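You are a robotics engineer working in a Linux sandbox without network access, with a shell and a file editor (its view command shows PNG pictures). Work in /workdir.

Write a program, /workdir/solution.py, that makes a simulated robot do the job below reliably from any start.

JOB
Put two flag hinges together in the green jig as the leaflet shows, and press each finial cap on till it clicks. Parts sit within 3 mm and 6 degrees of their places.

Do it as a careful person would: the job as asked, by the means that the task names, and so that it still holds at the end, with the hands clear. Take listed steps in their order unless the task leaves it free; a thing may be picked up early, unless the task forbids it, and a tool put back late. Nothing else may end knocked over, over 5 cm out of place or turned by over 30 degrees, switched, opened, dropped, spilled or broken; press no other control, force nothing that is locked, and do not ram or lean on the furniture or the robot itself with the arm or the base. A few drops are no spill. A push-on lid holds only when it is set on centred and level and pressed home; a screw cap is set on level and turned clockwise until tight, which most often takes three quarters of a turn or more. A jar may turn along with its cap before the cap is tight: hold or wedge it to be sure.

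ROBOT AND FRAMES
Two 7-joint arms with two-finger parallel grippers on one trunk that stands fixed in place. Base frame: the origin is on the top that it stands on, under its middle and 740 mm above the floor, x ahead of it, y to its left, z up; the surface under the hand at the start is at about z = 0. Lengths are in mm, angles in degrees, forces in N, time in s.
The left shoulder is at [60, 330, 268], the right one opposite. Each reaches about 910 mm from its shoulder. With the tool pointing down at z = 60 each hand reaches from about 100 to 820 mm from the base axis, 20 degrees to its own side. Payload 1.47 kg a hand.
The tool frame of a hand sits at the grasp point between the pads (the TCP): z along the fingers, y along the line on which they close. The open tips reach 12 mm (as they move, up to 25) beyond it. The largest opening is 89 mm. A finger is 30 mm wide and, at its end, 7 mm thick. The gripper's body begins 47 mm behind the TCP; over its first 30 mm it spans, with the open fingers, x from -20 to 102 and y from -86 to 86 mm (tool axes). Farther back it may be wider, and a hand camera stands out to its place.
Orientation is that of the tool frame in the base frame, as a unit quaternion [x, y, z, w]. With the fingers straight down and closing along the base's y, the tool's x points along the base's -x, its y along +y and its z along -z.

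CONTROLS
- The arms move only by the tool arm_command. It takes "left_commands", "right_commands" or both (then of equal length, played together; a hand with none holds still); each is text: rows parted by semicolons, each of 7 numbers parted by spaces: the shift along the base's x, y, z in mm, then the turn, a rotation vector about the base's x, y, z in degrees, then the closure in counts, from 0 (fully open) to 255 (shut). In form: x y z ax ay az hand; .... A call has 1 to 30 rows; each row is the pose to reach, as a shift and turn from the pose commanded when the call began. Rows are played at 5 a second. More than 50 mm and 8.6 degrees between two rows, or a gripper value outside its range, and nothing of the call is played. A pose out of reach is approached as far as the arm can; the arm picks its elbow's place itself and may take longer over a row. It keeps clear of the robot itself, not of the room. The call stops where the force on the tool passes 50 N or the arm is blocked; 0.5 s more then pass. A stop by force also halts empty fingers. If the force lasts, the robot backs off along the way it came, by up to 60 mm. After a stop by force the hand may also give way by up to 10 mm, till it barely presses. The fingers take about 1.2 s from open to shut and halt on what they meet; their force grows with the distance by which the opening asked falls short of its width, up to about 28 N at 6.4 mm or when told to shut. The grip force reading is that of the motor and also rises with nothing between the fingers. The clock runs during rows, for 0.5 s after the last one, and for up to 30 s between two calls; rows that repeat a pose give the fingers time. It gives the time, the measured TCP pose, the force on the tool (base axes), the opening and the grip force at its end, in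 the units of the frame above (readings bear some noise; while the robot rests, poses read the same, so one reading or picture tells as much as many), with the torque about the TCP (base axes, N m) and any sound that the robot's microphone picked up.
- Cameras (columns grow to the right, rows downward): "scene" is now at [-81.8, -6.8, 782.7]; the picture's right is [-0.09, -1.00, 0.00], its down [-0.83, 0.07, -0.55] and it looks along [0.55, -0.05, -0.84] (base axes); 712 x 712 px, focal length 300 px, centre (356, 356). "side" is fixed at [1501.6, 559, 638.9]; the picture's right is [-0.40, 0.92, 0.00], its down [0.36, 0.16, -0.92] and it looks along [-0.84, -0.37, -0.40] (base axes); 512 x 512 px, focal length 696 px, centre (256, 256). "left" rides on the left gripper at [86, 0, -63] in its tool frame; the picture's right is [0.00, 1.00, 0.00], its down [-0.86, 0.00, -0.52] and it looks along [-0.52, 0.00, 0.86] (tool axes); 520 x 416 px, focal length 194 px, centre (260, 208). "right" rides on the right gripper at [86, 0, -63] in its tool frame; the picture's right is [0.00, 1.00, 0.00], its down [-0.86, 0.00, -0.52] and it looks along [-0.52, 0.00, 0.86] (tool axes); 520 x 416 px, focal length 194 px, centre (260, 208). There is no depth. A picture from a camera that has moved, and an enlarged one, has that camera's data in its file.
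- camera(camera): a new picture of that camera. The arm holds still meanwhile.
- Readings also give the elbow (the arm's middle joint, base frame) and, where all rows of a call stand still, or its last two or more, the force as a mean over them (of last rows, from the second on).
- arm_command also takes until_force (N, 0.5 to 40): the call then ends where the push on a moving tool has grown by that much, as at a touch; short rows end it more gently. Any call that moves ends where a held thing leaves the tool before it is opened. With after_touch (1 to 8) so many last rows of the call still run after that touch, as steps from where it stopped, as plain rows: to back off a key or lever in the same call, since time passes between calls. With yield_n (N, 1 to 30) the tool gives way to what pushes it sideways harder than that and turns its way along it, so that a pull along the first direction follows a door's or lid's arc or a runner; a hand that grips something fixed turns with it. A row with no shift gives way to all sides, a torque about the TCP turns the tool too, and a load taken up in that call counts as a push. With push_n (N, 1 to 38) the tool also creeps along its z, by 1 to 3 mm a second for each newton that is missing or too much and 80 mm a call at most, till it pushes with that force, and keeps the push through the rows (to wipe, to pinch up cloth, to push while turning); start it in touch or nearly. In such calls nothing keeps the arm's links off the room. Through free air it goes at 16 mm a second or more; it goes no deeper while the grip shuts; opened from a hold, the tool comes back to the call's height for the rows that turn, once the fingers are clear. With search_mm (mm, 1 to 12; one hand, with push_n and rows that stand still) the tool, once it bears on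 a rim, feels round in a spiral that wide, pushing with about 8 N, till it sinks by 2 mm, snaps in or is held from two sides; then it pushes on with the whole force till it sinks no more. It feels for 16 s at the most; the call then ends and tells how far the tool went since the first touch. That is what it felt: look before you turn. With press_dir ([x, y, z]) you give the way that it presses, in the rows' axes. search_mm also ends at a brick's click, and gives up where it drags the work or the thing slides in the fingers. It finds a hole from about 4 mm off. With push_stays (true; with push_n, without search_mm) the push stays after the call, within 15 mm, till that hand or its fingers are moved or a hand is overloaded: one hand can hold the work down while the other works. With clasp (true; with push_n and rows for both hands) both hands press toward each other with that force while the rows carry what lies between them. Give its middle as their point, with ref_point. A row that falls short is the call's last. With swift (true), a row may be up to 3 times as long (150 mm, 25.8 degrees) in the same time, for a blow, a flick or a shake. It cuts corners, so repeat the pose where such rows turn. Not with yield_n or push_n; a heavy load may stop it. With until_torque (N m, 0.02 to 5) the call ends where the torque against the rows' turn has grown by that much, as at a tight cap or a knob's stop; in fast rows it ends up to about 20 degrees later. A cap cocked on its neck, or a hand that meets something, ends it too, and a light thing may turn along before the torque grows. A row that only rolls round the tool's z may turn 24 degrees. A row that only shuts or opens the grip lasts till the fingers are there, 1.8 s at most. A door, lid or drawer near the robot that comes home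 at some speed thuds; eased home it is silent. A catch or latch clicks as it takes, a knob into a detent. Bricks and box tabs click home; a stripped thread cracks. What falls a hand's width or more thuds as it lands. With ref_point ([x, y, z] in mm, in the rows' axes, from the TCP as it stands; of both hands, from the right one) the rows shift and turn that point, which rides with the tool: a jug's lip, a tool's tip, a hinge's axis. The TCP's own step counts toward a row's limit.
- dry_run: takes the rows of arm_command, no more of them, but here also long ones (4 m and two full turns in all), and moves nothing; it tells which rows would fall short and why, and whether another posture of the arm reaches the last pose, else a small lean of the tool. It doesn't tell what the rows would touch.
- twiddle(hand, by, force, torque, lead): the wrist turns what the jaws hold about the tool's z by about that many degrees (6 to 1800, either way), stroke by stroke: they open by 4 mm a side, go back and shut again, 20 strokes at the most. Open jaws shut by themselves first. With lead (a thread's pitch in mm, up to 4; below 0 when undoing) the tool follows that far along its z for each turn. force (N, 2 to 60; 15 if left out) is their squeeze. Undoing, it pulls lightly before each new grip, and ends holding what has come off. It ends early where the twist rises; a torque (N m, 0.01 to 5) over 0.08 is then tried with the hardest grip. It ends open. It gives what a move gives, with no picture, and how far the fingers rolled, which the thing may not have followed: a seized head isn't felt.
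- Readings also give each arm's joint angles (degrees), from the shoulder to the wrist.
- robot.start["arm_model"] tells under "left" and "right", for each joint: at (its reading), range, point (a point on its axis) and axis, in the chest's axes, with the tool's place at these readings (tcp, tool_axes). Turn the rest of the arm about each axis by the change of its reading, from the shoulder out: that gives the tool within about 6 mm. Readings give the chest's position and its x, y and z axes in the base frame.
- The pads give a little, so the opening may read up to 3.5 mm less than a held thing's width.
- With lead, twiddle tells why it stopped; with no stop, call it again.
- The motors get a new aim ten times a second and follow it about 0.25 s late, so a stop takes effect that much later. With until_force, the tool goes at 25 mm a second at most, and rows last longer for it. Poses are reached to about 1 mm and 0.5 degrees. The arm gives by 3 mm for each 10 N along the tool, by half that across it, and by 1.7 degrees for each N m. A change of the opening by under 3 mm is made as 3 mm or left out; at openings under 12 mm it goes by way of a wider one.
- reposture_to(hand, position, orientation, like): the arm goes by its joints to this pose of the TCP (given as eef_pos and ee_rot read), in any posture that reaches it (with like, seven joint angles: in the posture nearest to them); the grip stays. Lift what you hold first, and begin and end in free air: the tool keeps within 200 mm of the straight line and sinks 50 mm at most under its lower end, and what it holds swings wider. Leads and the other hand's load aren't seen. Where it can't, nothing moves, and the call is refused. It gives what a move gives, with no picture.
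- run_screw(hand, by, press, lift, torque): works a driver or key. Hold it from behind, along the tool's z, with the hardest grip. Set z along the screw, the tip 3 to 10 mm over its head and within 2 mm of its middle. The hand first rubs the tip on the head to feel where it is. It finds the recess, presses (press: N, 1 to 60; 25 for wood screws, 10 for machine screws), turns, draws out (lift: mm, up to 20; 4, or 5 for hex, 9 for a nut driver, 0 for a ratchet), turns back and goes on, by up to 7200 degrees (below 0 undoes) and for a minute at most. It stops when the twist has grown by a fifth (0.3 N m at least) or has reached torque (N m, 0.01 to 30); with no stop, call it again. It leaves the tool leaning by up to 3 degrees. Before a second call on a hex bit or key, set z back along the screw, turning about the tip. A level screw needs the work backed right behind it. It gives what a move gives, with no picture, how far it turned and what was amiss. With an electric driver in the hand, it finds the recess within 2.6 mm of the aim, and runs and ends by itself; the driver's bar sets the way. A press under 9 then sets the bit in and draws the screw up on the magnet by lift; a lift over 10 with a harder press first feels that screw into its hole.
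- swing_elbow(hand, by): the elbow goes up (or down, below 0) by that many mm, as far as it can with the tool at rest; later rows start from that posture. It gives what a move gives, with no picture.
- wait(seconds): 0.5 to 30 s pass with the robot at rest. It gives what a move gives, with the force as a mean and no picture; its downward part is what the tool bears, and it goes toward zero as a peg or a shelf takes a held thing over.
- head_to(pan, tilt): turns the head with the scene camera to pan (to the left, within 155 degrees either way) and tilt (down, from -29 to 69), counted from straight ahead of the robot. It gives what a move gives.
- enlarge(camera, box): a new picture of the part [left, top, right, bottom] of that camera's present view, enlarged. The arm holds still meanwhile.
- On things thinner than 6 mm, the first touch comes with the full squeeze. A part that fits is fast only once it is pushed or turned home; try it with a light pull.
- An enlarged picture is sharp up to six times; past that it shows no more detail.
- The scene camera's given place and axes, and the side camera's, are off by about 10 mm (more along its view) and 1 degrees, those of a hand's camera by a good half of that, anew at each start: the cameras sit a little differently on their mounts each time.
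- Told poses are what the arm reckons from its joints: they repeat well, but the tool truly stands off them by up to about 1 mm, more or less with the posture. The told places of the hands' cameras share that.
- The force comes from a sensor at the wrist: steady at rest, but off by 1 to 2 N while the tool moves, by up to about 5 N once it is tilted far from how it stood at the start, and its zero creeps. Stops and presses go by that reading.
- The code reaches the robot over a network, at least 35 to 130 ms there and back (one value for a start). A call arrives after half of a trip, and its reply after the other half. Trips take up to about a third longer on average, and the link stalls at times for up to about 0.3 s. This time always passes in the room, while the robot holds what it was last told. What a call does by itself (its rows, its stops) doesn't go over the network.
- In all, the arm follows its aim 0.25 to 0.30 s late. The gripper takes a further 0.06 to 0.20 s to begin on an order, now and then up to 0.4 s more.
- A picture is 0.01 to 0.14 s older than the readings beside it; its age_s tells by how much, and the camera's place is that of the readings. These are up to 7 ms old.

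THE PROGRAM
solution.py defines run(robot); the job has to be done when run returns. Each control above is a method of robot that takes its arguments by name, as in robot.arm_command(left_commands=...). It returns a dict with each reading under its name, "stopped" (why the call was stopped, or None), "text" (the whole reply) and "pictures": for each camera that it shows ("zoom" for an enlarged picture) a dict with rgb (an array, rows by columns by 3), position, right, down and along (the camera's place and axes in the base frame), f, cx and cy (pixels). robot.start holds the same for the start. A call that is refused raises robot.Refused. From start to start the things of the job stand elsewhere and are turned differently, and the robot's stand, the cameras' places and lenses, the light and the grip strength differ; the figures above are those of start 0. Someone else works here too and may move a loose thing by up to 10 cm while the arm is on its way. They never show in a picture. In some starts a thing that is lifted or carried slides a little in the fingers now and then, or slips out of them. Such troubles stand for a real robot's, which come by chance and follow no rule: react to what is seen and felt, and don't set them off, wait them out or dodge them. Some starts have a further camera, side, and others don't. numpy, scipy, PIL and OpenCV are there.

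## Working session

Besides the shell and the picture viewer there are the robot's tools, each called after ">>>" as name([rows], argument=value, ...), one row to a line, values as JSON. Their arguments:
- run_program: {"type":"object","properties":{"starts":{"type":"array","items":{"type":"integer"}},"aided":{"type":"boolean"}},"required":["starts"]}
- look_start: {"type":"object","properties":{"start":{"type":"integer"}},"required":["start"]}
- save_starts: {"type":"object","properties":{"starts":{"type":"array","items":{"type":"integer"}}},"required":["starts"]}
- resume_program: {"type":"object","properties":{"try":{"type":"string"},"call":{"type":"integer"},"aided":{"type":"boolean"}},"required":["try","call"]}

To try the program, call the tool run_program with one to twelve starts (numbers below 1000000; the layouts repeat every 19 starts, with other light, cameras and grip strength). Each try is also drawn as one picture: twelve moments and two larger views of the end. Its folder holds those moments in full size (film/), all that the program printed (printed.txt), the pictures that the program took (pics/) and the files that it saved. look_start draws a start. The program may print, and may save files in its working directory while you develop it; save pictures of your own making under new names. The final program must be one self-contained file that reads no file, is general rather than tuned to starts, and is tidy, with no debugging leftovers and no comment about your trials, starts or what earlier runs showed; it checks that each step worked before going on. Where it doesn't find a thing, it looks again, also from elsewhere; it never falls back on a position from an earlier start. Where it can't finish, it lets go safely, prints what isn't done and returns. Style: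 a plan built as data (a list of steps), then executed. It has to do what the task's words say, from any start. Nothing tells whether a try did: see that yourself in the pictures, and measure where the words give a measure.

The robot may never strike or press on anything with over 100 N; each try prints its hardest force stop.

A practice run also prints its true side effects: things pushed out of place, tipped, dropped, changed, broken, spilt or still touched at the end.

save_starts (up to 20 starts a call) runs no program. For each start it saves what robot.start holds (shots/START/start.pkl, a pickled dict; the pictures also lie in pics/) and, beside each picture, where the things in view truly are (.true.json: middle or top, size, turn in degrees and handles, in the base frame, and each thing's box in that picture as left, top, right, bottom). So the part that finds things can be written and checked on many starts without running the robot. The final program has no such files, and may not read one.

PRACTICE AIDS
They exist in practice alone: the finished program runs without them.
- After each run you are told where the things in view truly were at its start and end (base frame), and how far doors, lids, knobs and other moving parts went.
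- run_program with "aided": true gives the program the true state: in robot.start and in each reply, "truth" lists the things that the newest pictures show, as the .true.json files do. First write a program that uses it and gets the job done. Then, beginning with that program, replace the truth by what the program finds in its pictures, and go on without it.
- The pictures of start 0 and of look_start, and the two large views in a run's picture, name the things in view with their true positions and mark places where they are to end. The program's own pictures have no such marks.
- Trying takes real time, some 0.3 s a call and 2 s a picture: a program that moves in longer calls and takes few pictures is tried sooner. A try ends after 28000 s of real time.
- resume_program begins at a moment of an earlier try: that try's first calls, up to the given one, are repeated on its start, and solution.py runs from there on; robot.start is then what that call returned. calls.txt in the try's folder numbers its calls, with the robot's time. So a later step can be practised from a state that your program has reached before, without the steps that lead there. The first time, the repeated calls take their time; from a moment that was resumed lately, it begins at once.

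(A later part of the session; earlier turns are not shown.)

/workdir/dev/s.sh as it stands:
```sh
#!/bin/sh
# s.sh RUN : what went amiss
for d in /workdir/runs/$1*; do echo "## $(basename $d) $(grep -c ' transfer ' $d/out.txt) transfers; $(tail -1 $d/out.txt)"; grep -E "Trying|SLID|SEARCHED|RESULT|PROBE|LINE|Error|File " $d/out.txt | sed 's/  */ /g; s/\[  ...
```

>>> run_program(starts=[69,70,72,74,75,63], aided=true)

```text
start 69: the program ran to its end; ended at 1167 s after 521 calls; force stops 0; side effects: none; picture: runs/030_start69/film.png
truly, at the start (base frame, mm): headed hinge pin middle [153.0, 194.0, 60.0], turned -130.0 degrees; flag leaf middle [480.0, 607.0, 20.0], turned -94.0 degrees; flag leaf middle [491.0, 477.0, 32.0], turned -143.0 degrees; red thrust ring middle [282.0, 423.0, 4.0], turned -70.0 degrees; brass washer middle [88.0, 115.0, 28.0], turned -130.0 degrees; headed hinge pin middle [121.0, 155.0, 60.0], turned -130.0 degrees; flag leaf middle [601.0, 612.0, 20.0], turned 114.0 degrees; flag leaf middle [638.0, 432.0, 20.0], turned -143.0 degrees; red thrust ring middle [67.0, 157.0, 11.0], turned -5.0 degrees; brass washer middle [57.0, 78.0, 28.0], turned -130.0 degrees; black finial cap middle [417.0, 207.0, 9.0], turned 166.0 degrees; black finial cap middle [181.0, -48.0, 9.0], turned -20.0 degrees; flag hinge pair leaflet middle [567.0, 145.0, 133.0], turned -129.0 degrees; wooden leaf board middle [515.0, 504.0, 13.0], turned -129.0 degrees; wooden pin board middle [134.0, 116.0, 17.0], turned -130.0 degrees
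truly, at the end (base frame, mm): headed hinge pin middle [384.0, 348.0, 64.0], turned 150.0 degrees; flag leaf middle [367.0, 332.0, 86.0], turned -136.0 degrees; flag leaf middle [272.0, 236.0, 38.0], turned -135.0 degrees; red thrust ring middle [384.0, 348.0, 62.0], turned -135.0 degrees; headed hinge pin middle [288.0, 252.0, 64.0], turned 12.0 degrees; flag leaf middle [305.0, 269.0, 86.0], turned 46.0 degrees; flag leaf middle [401.0, 365.0, 38.0], turned 46.0 degrees; red thrust ring middle [288.0, 252.0, 62.0], turned -31.0 degrees; brass washer middle [288.0, 252.0, 108.0], turned -144.0 degrees; black finial cap middle [384.0, 348.0, 125.0], turned -49.0 degrees; black finial cap middle [288.0, 252.0, 125.0], turned -55.0 degrees

start 70: the program ran to its end; ended at 1122 s after 534 calls; force stops 0; side effects: none; picture: runs/030_start70/film.png
truly, at the start (base frame, mm): headed hinge pin middle [103.0, 29.0, 60.0], turned -89.0 degrees; flag leaf middle [350.0, 496.0, 20.0], turned 3.0 degrees; flag leaf middle [309.0, 656.0, 20.0], turned -23.0 degrees; red thrust ring middle [318.0, -64.0, 4.0], turned 167.0 degrees; brass washer middle [105.0, -73.0, 28.0], turned -89.0 degrees; headed hinge pin middle [104.0, -21.0, 60.0], turned -89.0 degrees; flag leaf middle [131.0, 564.0, 32.0], turned -116.0 degrees; flag leaf middle [338.0, 438.0, 20.0], turned -77.0 degrees; red thrust ring middle [223.0, 181.0, 21.0], turned 40.0 degrees; brass washer middle [106.0, -121.0, 28.0], turned -89.0 degrees; black finial cap middle [105.0, 154.0, 9.0], turned 66.0 degrees; black finial cap middle [339.0, -150.0, 9.0], turned 7.0 degrees; flag hinge pair leaflet middle [507.0, 265.0, 133.0], turned -91.0 degrees; wooden pin board middle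 [139.0, -42.0, 17.0], turned -89.0 degrees; wooden leaf board middle [102.0, 515.0, 13.0], turned -106.0 degrees
truly, at the end (base frame, mm): headed hinge pin middle [225.0, 318.0, 64.0], turned -107.0 degrees; flag leaf middle [225.0, 294.0, 86.0], turned -90.0 degrees; flag leaf middle [225.0, 341.0, 38.0], turned 90.0 degrees; red thrust ring middle [225.0, 318.0, 62.0], turned 124.0 degrees; brass washer middle [225.0, 318.0, 108.0], turned -59.0 degrees; headed hinge pin middle [225.0, 181.0, 64.0], turned -155.0 degrees; flag leaf middle [225.0, 205.0, 86.0], turned 90.0 degrees; flag leaf middle [225.0, 158.0, 38.0], turned -90.0 degrees; red thrust ring middle [225.0, 181.0, 62.0], turned -40.0 degrees; brass washer middle [225.0, 181.0, 108.0], turned -126.0 degrees; black finial cap middle [225.0, 181.0, 125.0], turned -111.0 degrees; black finial cap middle [225.0, 318.0, 125.0], turned -96.0 degrees

start 72: the program ran to its end; ended at 931 s after 451 calls; force stops 0; side effects: none; picture: runs/030_start72/film.png
truly, at the start (base frame, mm): headed hinge pin middle [214.0, 142.0, 60.0], turned -124.0 degrees; flag leaf middle [724.0, 460.0, 20.0], turned -80.0 degrees; flag leaf middle [337.0, 457.0, 6.0], turned -55.0 degrees; red thrust ring middle [231.0, 59.0, 20.0], turned 58.0 degrees; brass washer middle [157.0, 57.0, 28.0], turned -124.0 degrees; headed hinge pin middle [186.0, 100.0, 60.0], turned -124.0 degrees; flag leaf middle [439.0, 601.0, 26.0], turned 110.0 degrees; flag leaf middle [545.0, 275.0, 20.0], turned 49.0 degrees; red thrust ring middle [201.0, 25.0, 20.0], turned 54.0 degrees; brass washer middle [130.0, 17.0, 28.0], turned -124.0 degrees; black finial cap middle [141.0, -80.0, 9.0], turned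 9.0 degrees; black finial cap middle [75.0, 141.0, 9.0], turned 162.0 degrees; flag hinge pair leaflet middle [591.0, 76.0, 133.0], turned -146.0 degrees; wooden leaf board middle [458.0, 498.0, 13.0], turned -161.0 degrees; wooden pin board middle [203.0, 62.0, 17.0], turned -124.0 degrees
truly, at the end (base frame, mm): headed hinge pin middle [419.0, 312.0, 64.0], turned -19.0 degrees; flag leaf middle [403.0, 296.0, 86.0], turned -135.0 degrees; flag leaf middle [340.0, 233.0, 86.0], turned 45.0 degrees; red thrust ring middle [419.0, 312.0, 62.0], turned 10.0 degrees; brass washer middle [419.0, 312.0, 108.0], turned -20.0 degrees; headed hinge pin middle [323.0, 217.0, 64.0], turned -134.0 degrees; flag leaf middle [306.0, 200.0, 38.0], turned -136.0 degrees; flag leaf middle [436.0, 329.0, 38.0], turned 45.0 degrees; red thrust ring middle [323.0, 216.0, 62.0], turned 123.0 degrees; brass washer middle [323.0, 217.0, 108.0], turned 156.0 degrees; black finial cap middle [419.0, 312.0, 125.0], turned -61.0 degrees; black finial cap middle [323.0, 217.0, 125.0], turned -124.0 degrees

start 74: the program ran to its end; ended at 1032 s after 557 calls; force stops 0; side effects: none; picture: runs/030_start74/film.png
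truly, at the start (base frame, mm): headed hinge pin middle [609.0, 359.0, 60.0], turned 36.0 degrees; flag leaf middle [114.0, 72.0, 20.0], turned 145.0 degrees; flag leaf middle [92.0, -58.0, 20.0], turned 45.0 degrees; red thrust ring middle [788.0, 347.0, 4.0], turned -65.0 degrees; brass washer middle [691.0, 418.0, 28.0], turned 36.0 degrees; headed hinge pin middle [649.0, 388.0, 60.0], turned 36.0 degrees; flag leaf middle [256.0, -140.0, 20.0], turned 22.0 degrees; flag leaf middle [213.0, 108.0, 6.0], turned -129.0 degrees; red thrust ring middle [517.0, 337.0, 4.0], turned -99.0 degrees; brass washer middle [730.0, 447.0, 28.0], turned 36.0 degrees; black finial cap middle [638.0, 263.0, 9.0], turned 23.0 degrees; black finial cap middle [493.0, 482.0, 9.0], turned 83.0 degrees; flag hinge pair leaflet middle [331.0, 472.0, 133.0], turned 52.0 degrees; wooden leaf board middle [251.0, 14.0, 13.0], turned 48.0 degrees
truly, at the end (base frame, mm): headed hinge pin middle [490.0, 242.0, 64.0], turned 13.0 degrees; flag leaf middle [473.0, 226.0, 86.0], turned -135.0 degrees; flag leaf middle [377.0, 130.0, 38.0], turned -134.0 degrees; red thrust ring middle [393.0, 146.0, 62.0], turned 31.0 degrees; brass washer middle [393.0, 147.0, 108.0], turned 44.0 degrees; headed hinge pin middle [394.0, 147.0, 64.0], turned -12.0 degrees; flag leaf middle [507.0, 259.0, 38.0], turned 45.0 degrees; flag leaf middle [410.0, 163.0, 86.0], turned 45.0 degrees; red thrust ring middle [490.0, 243.0, 62.0], turned -72.0 degrees; brass washer middle [490.0, 242.0, 108.0], turned -10.0 degrees; black finial cap middle [394.0, 147.0, 125.0], turned -180.0 degrees; black finial cap middle [490.0, 242.0, 125.0], turned 140.0 degrees; flag hinge pair leaflet middle [331.0, 472.0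, 133.0], turned 52.0 degrees

start 75: the program ran to its end; ended at 648 s after 219 calls; force stops 0; side effects: none; picture: runs/030_start75/film.png
truly, at the start (base frame, mm): headed hinge pin middle [239.0, 43.0, 60.0], turned -91.0 degrees; flag leaf middle [183.0, 325.0, 20.0], turned 87.0 degrees; flag leaf middle [128.0, 588.0, 20.0], turned 99.0 degrees; red thrust ring middle [323.0, 293.0, 4.0], turned 119.0 degrees; brass washer middle [238.0, -59.0, 28.0], turned -91.0 degrees; headed hinge pin middle [239.0, -7.0, 60.0], turned -91.0 degrees; flag leaf middle [277.0, 662.0, 20.0], turned -19.0 degrees; flag leaf middle [306.0, 421.0, 32.0], turned 92.0 degrees; red thrust ring middle [268.0, -70.0, 20.0], turned 42.0 degrees; brass washer middle [237.0, -107.0, 28.0], turned -91.0 degrees; black finial cap middle [323.0, 214.0, 9.0], turned 162.0 degrees; black finial cap middle [103.0, 93.0, 9.0], turned 90.0 degrees; flag hinge pair leaflet middle [507.0, 201.0, 133.0], turned -96.0 degrees; wooden leaf board middle [271.0, 515.0, 13.0], turned -103.0 degrees; wooden pin board middle [273.0, -30.0, 17.0], turned -91.0 degrees
truly, at the end (base frame, mm): headed hinge pin middle [239.0, 43.0, 60.0], turned -91.0 degrees; flag leaf middle [183.0, 325.0, 20.0], turned 87.0 degrees; flag leaf middle [128.0, 588.0, 20.0], turned 99.0 degrees; red thrust ring middle [323.0, 293.0, 4.0], turned 119.0 degrees; brass washer middle [238.0, -59.0, 28.0], turned -91.0 degrees; headed hinge pin middle [239.0, -7.0, 60.0], turned -91.0 degrees; flag leaf middle [277.0, 662.0, 20.0], turned -19.0 degrees; flag leaf middle [306.0, 421.0, 32.0], turned 92.0 degrees; red thrust ring middle [268.0, -70.0, 20.0], turned 42.0 degrees; brass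 washer middle [237.0, -107.0, 28.0], turned -91.0 degrees; black finial cap middle [323.0, 214.0, 9.0], turned 162.0 degrees; black finial cap middle [103.0, 93.0, 9.0], turned 90.0 degrees

start 63: the program ran to its end; ended at 1300 s after 622 calls; force stops 0; side effects: none; picture: runs/030_start63/film.png
truly, at the start (base frame, mm): headed hinge pin middle [512.0, -413.0, 60.0], turned -36.0 degrees; flag leaf middle [98.0, -123.0, 32.0], turned 68.0 degrees; flag leaf middle [111.0, -10.0, 27.0], turned -96.0 degrees; red thrust ring middle [383.0, -321.0, 21.0], turned -117.0 degrees; brass washer middle [594.0, -473.0, 28.0], turned -36.0 degrees; headed hinge pin middle [552.0, -442.0, 60.0], turned -36.0 degrees; flag leaf middle [198.0, 75.0, 20.0], turned -15.0 degrees; flag leaf middle [156.0, -262.0, 6.0], turned 6.0 degrees; red thrust ring middle [404.0, -420.0, 4.0], turned 51.0 degrees; brass washer middle [633.0, -501.0, 28.0], turned -36.0 degrees; black finial cap middle [381.0, -183.0, 9.0], turned 78.0 degrees; black finial cap middle [440.0, -349.0, 9.0], turned -66.0 degrees; flag hinge pair leaflet middle [600.0, -92.0, 133.0], turned -36.0 degrees; wooden leaf board middle [118.0, -138.0, 13.0], turned -68.0 degrees
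truly, at the end (base frame, mm): headed hinge pin middle [288.0, -182.0, 64.0], turned 41.0 degrees; flag leaf middle [271.0, -166.0, 38.0], turned 135.0 degrees; flag leaf middle [305.0, -199.0, 86.0], turned -45.0 degrees; red thrust ring middle [384.0, -279.0, 62.0], turned -100.0 degrees; brass washer middle [288.0, -182.0, 108.0], turned 9.0 degrees; headed hinge pin middle [384.0, -278.0, 64.0], turned -7.0 degrees; flag leaf middle [401.0, -295.0, 38.0], turned -44.0 degrees; flag leaf middle [368.0, -262.0, 86.0], turned 134.0 degrees; red thrust ring middle [288.0, -182.0, 62.0], turned 56.0 degrees; brass washer middle [384.0, -279.0, 108.0], turned -4.0 degrees; black finial cap middle [288.0, -182.0, 125.0], turned 72.0 degrees; black finial cap middle [384.0, -278.0, 125.0], turned -10.0 degrees
```

```bash
cd /workdir && ls && ls runs | tail -8 && sh dev/s.sh 030 | cut -c1-200 | head -90
```

```text
data
dev
pics
runs
shots
solution.py
src
start0
028_start18
029_start0
030_start63
030_start69
030_start70
030_start72
030_start74
030_start75
## 030_start63 24 transfers; wall 1764 cpu 426
      3 put the lower leaf of hinge 2: the leaf has slipped out of the fingers.
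put the lower leaf of hinge 2: the right arm stopped on its way: stopped (right hand): the held thing left the tool; the commanded pose is now the mea
put the thrust ring of hinge 1: the thrust ring is not seen where it was.
 397 SLID [-0.1 0. 1.7] [-0.1 -3.8 0.2] 0.88 gap 2.7
 427 SLID [-1.3 0.1 1.7] [0.2 1.3 0.6] 0.92 gap 64.9
 448 SLID [-1.7 -0.3 2.3] [-0.3 -0.9 -0.3] 0.85 gap 64.9
RESULT ok 1300.0 clicks 2
201 left the tool;235 left the tool;252 left the tool;268 left the tool;591 heard: snap;610 heard: snap;
## 030_start69 17 transfers; wall 1595 cpu 383
 129 LINE instead it fell short
put the pin of hinge 1: the right arm stopped on its way: it fell short.
 202 SLID [1.4 0. -3.7] [-0.1 0.5 -0. ] 0.80 gap 3.2
put the lower leaf of hinge 1: the leaf has slid too far in the fingers.
RESULT ok 1167.0 clicks 2
495 heard: snap;507 heard: snap;
## 030_start70 18 transfers; wall 1550 cpu 351
 30 LINE instead it fell short
 193 SEARCHED [2. 0.2 -0.7]
put the lower leaf of hinge 2: the leaf has slipped out of the fingers.
 266 LINE instead False
put the thrust ring of hinge 1: the right arm stopped on its way: the robot refused the move.
put the thrust ring of hinge 2: the thrust ring is not seen where it was.
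put the cap of hinge 2: the right arm stopped on its way: stopped (right hand): the held thing left the tool; the commanded pose is now the measured o
RESULT ok 1122.4 clicks 2
228 left the tool;439 left the tool;503 heard: snap;514 heard: snap;
## 030_start72 16 transfers; wall 1286 cpu 282
      2 put the upper leaf of hinge 2: the fingers met something on their way to the leaf.
RESULT ok 930.9 clicks 2
426 heard: snap;439 heard: snap;
## 030_start74 21 transfers; wall 1418 cpu 307
put the pin of hinge 1: the pin has slipped out of the fingers.
 151 SLID [0.4 0.1 9.5] [0.1 0.4 -0. ] 0.52 gap 9.5
 153 SLID [0.3 0.1 9.1] [-0.2 0.2 0. ] 0.72 gap 9.5
put the washer of hinge 1: the left arm stopped on its way: stopped (left hand): the held thing left the tool; the commanded pose is now the measured 
put the washer of hinge 2: the fingers met something on their way to the washer.
put the washer of hinge 2: the washer is not seen where it was.
put the cap of hinge 1: the cap has slipped out of the fingers.
put the cap of hinge 2: the cap has slipped out of the fingers.
RESULT ok 1031.6 clicks 2
110 left the tool;308 left the tool;436 left the tool;488 left the tool;531 heard: snap;543 heard: snap;
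## 030_start75 8 transfers; wall 1747 cpu 972
 30 LINE instead False
 31 LINE instead it fell short
      8 make room for the hinges: the fingers met something on their way to the leaf.
RESULT Not done: make room for the hinges 647.6 clicks 0
```

```bash
cd /workdir && cat dev/build.sh dev/s.sh dev/o.sh dev/t_job.py dev/sub.py; wc -l src/*
```

```text
#!/bin/sh
# build.sh            -> final file;  build.sh dev/t_x.py -> with recorder and that main
cd /workdir
if [ -z "$1" ]; then cat src/p*.py > solution.py; else cat src/p*.py dev/rec.py "$@" > solution.py; fi
python3 -m py_compile solution.py && rm -rf __pycache__ && wc -l solution.py
#!/bin/sh
# s.sh RUN : what went amiss
for d in /workdir/runs/$1*; do echo "## $(basename $d) $(grep -c ' transfer ' $d/out.txt) transfers; $(tail -1 $d/out.txt)"; grep -E "Trying|SLID|SEARCHED|RESULT|PROBE|LINE|Error|File " $d/out.txt | sed 's/  */ /g; s/\[ /[/g; s/Trying to //; s/ in its place//' | cut -c1-150 | uniq -c | sed 's/^ *1 //' | head -${2:-14}; grep -oE "^[0-9]+ .*(heard: [a-z ,]*|leant[a-z ]*|left the tool|slid[a-z ]*)" $d/cmds.txt | sed -E 's/^([0-9]+) .*(heard: [a-z ,]*|leant[a-z ]*|left the tool|slid[a-z ]*)/\1 \2/' | tr '\n' ';'; echo; done
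#!/bin/sh
# o.sh RUN [grep -v pattern]
cat /workdir/runs/$1*/out.txt | grep -vE "${2:-at grip}" | sed 's/  */ /g; s/\[ /[/g; s/-\?0\. /0 /g' | cut -c1-180
run=recorded(job)
def sub(path,a,b,n=1):
    if '/' not in path:
        import glob; path=glob.glob(f'/workdir/src/{path}*')[0]
    s=open(path).read(); assert s.count(a)>=1,(path,a); open(path,'w').write(s.replace(a,b,n))
def cut(path,a,b,new):
    import glob; path=glob.glob(f'/workdir/src/{path}*')[0]
    s=open(path).read(); i=s.index(a); j=s.index(b,i+1) if b else len(s); open(path,'w').write(s[:i]+new+s[j:])
    12 src/p0_head.py
   336 src/p1_geometry.py
   156 src/p2_shapes.py
   299 src/p3_fitting.py
   368 src/p4_finding.py
   220 src/p5_robot.py
   235 src/p6_motion.py
   163 src/p7_looking.py
   309 src/p8_planning.py
   281 src/p9_handling.py
   263 src/pz_job.py
  2642 total
```

```bash
cd /workdir && sh dev/o.sh 030_start75 | head -70; cut -c1-220 runs/030_start75/cmds.txt | sed -n 20,50p
```

```text
== 0 find the jig and set up the cameras 0.0
REFUSED reposture_to it found no way there; nothing moved
REFUSED reposture_to it found no way there; nothing moved
REFUSED reposture_to it found no way there; nothing moved
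REFUSED reposture_to it found no way there; nothing moved
REFUSED reposture_to it found no way there; nothing moved
 30 LINE instead False
REFUSED reposture_to it found no way there; nothing moved
REFUSED reposture_to it found no way there; nothing moved
 31 LINE instead it fell short
== 57 find the parts 98.6
 65 examined leaf [305.6 422.5 32. ] tilt 0 s7.5 True
 69 examined leaf [127.3 589.3 20 ] tilt 0 s7.0 True
 73 examined leaf [183. 325.8 20 ] tilt 0 s8.2 True
 77 examined cap [323.1 214.6 8.7] tilt 90 s10.8 True
 81 examined cap [103.5 94.1 8.7] tilt 90 s10.0 True
 85 examined thrust ring [323. 294.1 4. ] tilt 0 s9.2 True
== 85 make room for the hinges 193.2
jig [224.7 250.9 41. ] tilt 0 s0.6
leaflet [507.7 200.9 132.7] tilt 0 s0.9 | off [0.7 -0.1 -0.3] tilt 0
pin board [273.3 -29.3 16.5] tilt 0 s0.7 | off [0.3 0.7 -0.5] tilt 0
leaf board [271.8 517.1 13. ] tilt 0 s0.6 | off [0.8 2.1 0 ] tilt 0
pin [239.5 43.8 59.5] tilt 0 s0.0 | off [0.5 0.8 -0.5] tilt 0
pin [238.5 -6.2 59.5] tilt 0 s0.0 | off [-0.5 0.8 -0.5] tilt 0
washer [237.6 -58.9 28. ] tilt 0 s0.0 | off [-0.4 0.1 0 ] tilt 0
washer [236.5 -107.1 28. ] tilt 0 s0.0 | off [-0.5 -0.1 0 ] tilt 0
thrust ring [267.5 -69.6 20 ] tilt 0 s10.0 | off [-0.5 0.4 0 ] tilt 0
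leaf [277.7 663.1 20 ] tilt 0 s8.7 | off [0.7 1.1 0 ] tilt 0
leaf [305.6 422.5 32. ] tilt 0 s7.5 | off [-0.4 1.5 0 ] tilt 0
leaf [127.3 589.3 20 ] tilt 0 s7.0 | off [-0.7 1.3 0 ] tilt 0
leaf [183. 325.8 20 ] tilt 0 s8.2 | off [0 0.8 0 ] tilt 0
cap [103.5 94.1 8.7] tilt 90 s10.0 | off [0.5 1.1 -0.3] tilt 91
thrust ring [323. 294.1 4. ] tilt 0 s9.2 | off [0 1.1 0 ] tilt 0
cap [322.3 214.6 8.7] tilt 90 s12.2 | off [-0.7 0.6 -0.3] tilt 91
 85 transfer right leaf [183. 325.8 20 ] tilt 0 s8.2 w 64.8 75.8 hold [15.4 23.4 14.7] tilts -23 -23 cost 27.8 to [440 -110 20.] cpu 208
 92 sight [0.6 -1.2 0 ] [0 0 -0.1] 0.84
 94 sight [0 0.1 0.1] [0 0 -0.2] 0.79
 97 TROUBLE the fingers met something on their way to the leaf
 104 examined leaf [183.4 324.9 20 ] tilt 0 s9.0 True
Trying to make room for the hinges: the fingers met something on their way to the leaf.
== 104 make room for the hinges 261.1
jig [224.7 250.9 41. ] tilt 0 s0.6
leaflet [507.7 200.9 132.7] tilt 0 s0.9 | off [0.7 -0.1 -0.3] tilt 0
pin board [273.3 -29.3 16.5] tilt 0 s0.7 | off [0.3 0.7 -0.5] tilt 0
leaf board [271.8 517.1 13. ] tilt 0 s0.6 | off [0.8 2.1 0 ] tilt 0
pin [239.5 43.8 59.5] tilt 0 s0.0 | off [0.5 0.8 -0.5] tilt 0
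pin [238.5 -6.2 59.5] tilt 0 s0.0 | off [-0.5 0.8 -0.5] tilt 0
washer [237.6 -58.9 28. ] tilt 0 s0.0 | off [-0.4 0.1 0 ] tilt 0
washer [236.5 -107.1 28. ] tilt 0 s0.0 | off [-0.5 -0.1 0 ] tilt 0
thrust ring [267.5 -69.6 20 ] tilt 0 s10.0 | off [-0.5 0.4 0 ] tilt 0
leaf [277.7 663.1 20 ] tilt 0 s8.7 | off [0.7 1.1 0 ] tilt 0
leaf [305.6 422.5 32. ] tilt 0 s7.5 | off [-0.4 1.5 0 ] tilt 0
leaf [127.3 589.3 20 ] tilt 0 s7.0 | off [-0.7 1.3 0 ] tilt 0
cap [103.5 94.1 8.7] tilt 90 s10.0 | off [0.5 1.1 -0.3] tilt 91
thrust ring [323. 294.1 4. ] tilt 0 s9.2 | off [0 1.1 0 ] tilt 0
cap [322.3 214.6 8.7] tilt 90 s12.2 | off [-0.7 0.6 -0.3] tilt 91
leaf [183.4 324.9 20 ] tilt 0 s9.0 | off [0.4 -0.1 0 ] tilt 0
 104 transfer right leaf [183.4 324.9 20 ] tilt 0 s9.0 w 64.8 75.8 hold [15.4 23.4 14.7] tilts -23 -23 cost 31.8 to [440 -110 20.] cpu 323
 107 sight [1.1 -0.1 0 ] [0 0 -0.] 0.82
 109 sight [-0.4 -0.3 0.4] [-0.1 0.1 0 ] 0.80
 112 TROUBLE the fingers met something on their way to the leaf
 119 examined leaf [183.5 324.8 20 ] tilt 0 s9.1 True
Trying to make room for the hinges: the fingers met something on their way to the leaf.
== 119 make room for the hinges 314.6
jig [224.7 250.9 41. ] tilt 0 s0.6
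leaflet [507.7 200.9 132.7] tilt 0 s0.9 | off [0.7 -0.1 -0.3] tilt 0
pin board [273.3 -29.3 16.5] tilt 0 s0.7 | off [0.3 0.7 -0.5] tilt 0
leaf board [271.8 517.1 13. ] tilt 0 s0.6 | off [0.8 2.1 0 ] tilt 0
pin [239.5 43.8 59.5] tilt 0 s0.0 | off [0.5 0.8 -0.5] tilt 0
pin [238.5 -6.2 59.5] tilt 0 s0.0 | off [-0.5 0.8 -0.5] tilt 0
20 camera {'camera': 'left'}
21 camera {'camera': 'right'}
22 25.0 repo r 1   -> [315.4, 55.3, 499.7] F [-0.1, 0.0, 0.1] gap 88.9 0.1 dq 5  
23 camera {'camera': 'right'}
24 28.4 repo r 1   -> [315.6, 56.1, 499.5] F [-0.3, 0.3, -0.1] gap 88.9 0.0 dq 5  
25 camera {'camera': 'right'}
26 39.5 repo l 1   -> [13.9, 597.5, 446.0] F [0.0, -0.1, 0.2] gap 88.9 0.0 dq 5  
27 42.0 repo r 1   -> [279.4, 124.1, 445.1] F [0.0, -0.1, 0.4] gap 88.9 0.2 dq 7  
28 43.7 repo r 1   -> [253.5, 152.1, 415.8] F [-0.4, 0.2, 0.6] gap 88.9 0.1 dq 7  
29 45.0 repo r 1   -> [246.5, 158.5, 408.5] F [0.0, 0.4, 0.0] gap 88.9 0.0 dq 3  
30 46.3 arm_ r 2  -6.78 5.49 -6.98 0.43 -1.20 9.52 0 {'until_force': 8} -> [242.0, 162.4, 404.0] F [0.1, 0.0, 0.3] gap 88.9 0.1   
31 47.4 arm_ r 2  -8.60 6.30 -8.69 0.51 -1.20 11.04 0 {'until_force': 8} -> [242.0, 162.3, 404.0] F [0.1, -0.2, 0.4] gap 88.9 0.2   
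32 48.7 repo r 1   -> [221.2, 129.1, 367.8] F [0.1, 0.4, 0.1] gap 88.9 0.1 dq 2  
33 51.0 repo r 1   -> [279.8, 197.3, 386.7] F [-0.2, 0.0, 0.0] gap 88.9 0.1 dq 0  
34 enlarge {'camera': 'right', 'box': [160, 46, 360, 206]}
35 53.7 repo r 1   -> [284.4, 16.3, 300.4] F [-0.2, 0.3, 0.2] gap 88.9 0.1 dq 0  
36 enlarge {'camera': 'right', 'box': [160, 47, 360, 207]}
37 55.9 repo r 1   -> [407.9, 68.8, 284.9] F [-0.3, 0.3, 0.4] gap 88.9 0.1 dq 1  
38 enlarge {'camera': 'right', 'box': [160, 46, 360, 206]}
39 58.5 repo r 1   -> [436.3, -479.5, 381.5] F [-0.4, -0.1, 0.1] gap 88.9 0.1 dq 2  
40 60.8 repo r 1   -> [12.7, -598.1, 445.8] F [0.1, 0.2, 0.1] gap 88.9 0.2 dq 5  
41 62.8 repo l 1   -> [229.7, 509.1, 417.1] F [0.1, 0.1, 0.4] gap 88.9 0.1 dq 4  
42 65.4 repo l 1   -> [280.6, 303.4, 387.4] F [0.0, -0.1, 0.5] gap 88.9 0.2 dq 1  
43 enlarge {'camera': 'left', 'box': [160, 45, 360, 205]}
44 67.6 repo l 1   -> [284.7, 95.5, 354.4] F [1.3, 0.8, -0.6] gap 88.9 0.0 dq 1  
45 enlarge {'camera': 'left', 'box': [159, 45, 359, 205]}
46 70.2 repo l 1   -> [290.0, 294.1, 369.9] F [0.8, -0.3, 0.2] gap 88.9 0.3 dq 1  
47 72.4 repo l 1   -> [225.0, 379.8, 370.7] F [-0.8, 0.1, 0.3] gap 88.9 0.1 dq 1  
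48 enlarge {'camera': 'left', 'box': [159, 46, 358, 205]}
49 75.0 repo l 1   -> [312.6, 268.0, 362.8] F [-0.3, -0.1, 0.1] gap 88.9 0.1 dq 0  
50 76.8 repo l 1   -> [273.5, 46.6, 362.6] F [-0.2, 0.1, 0.1] gap 88.9 0.0 dq 0  
```

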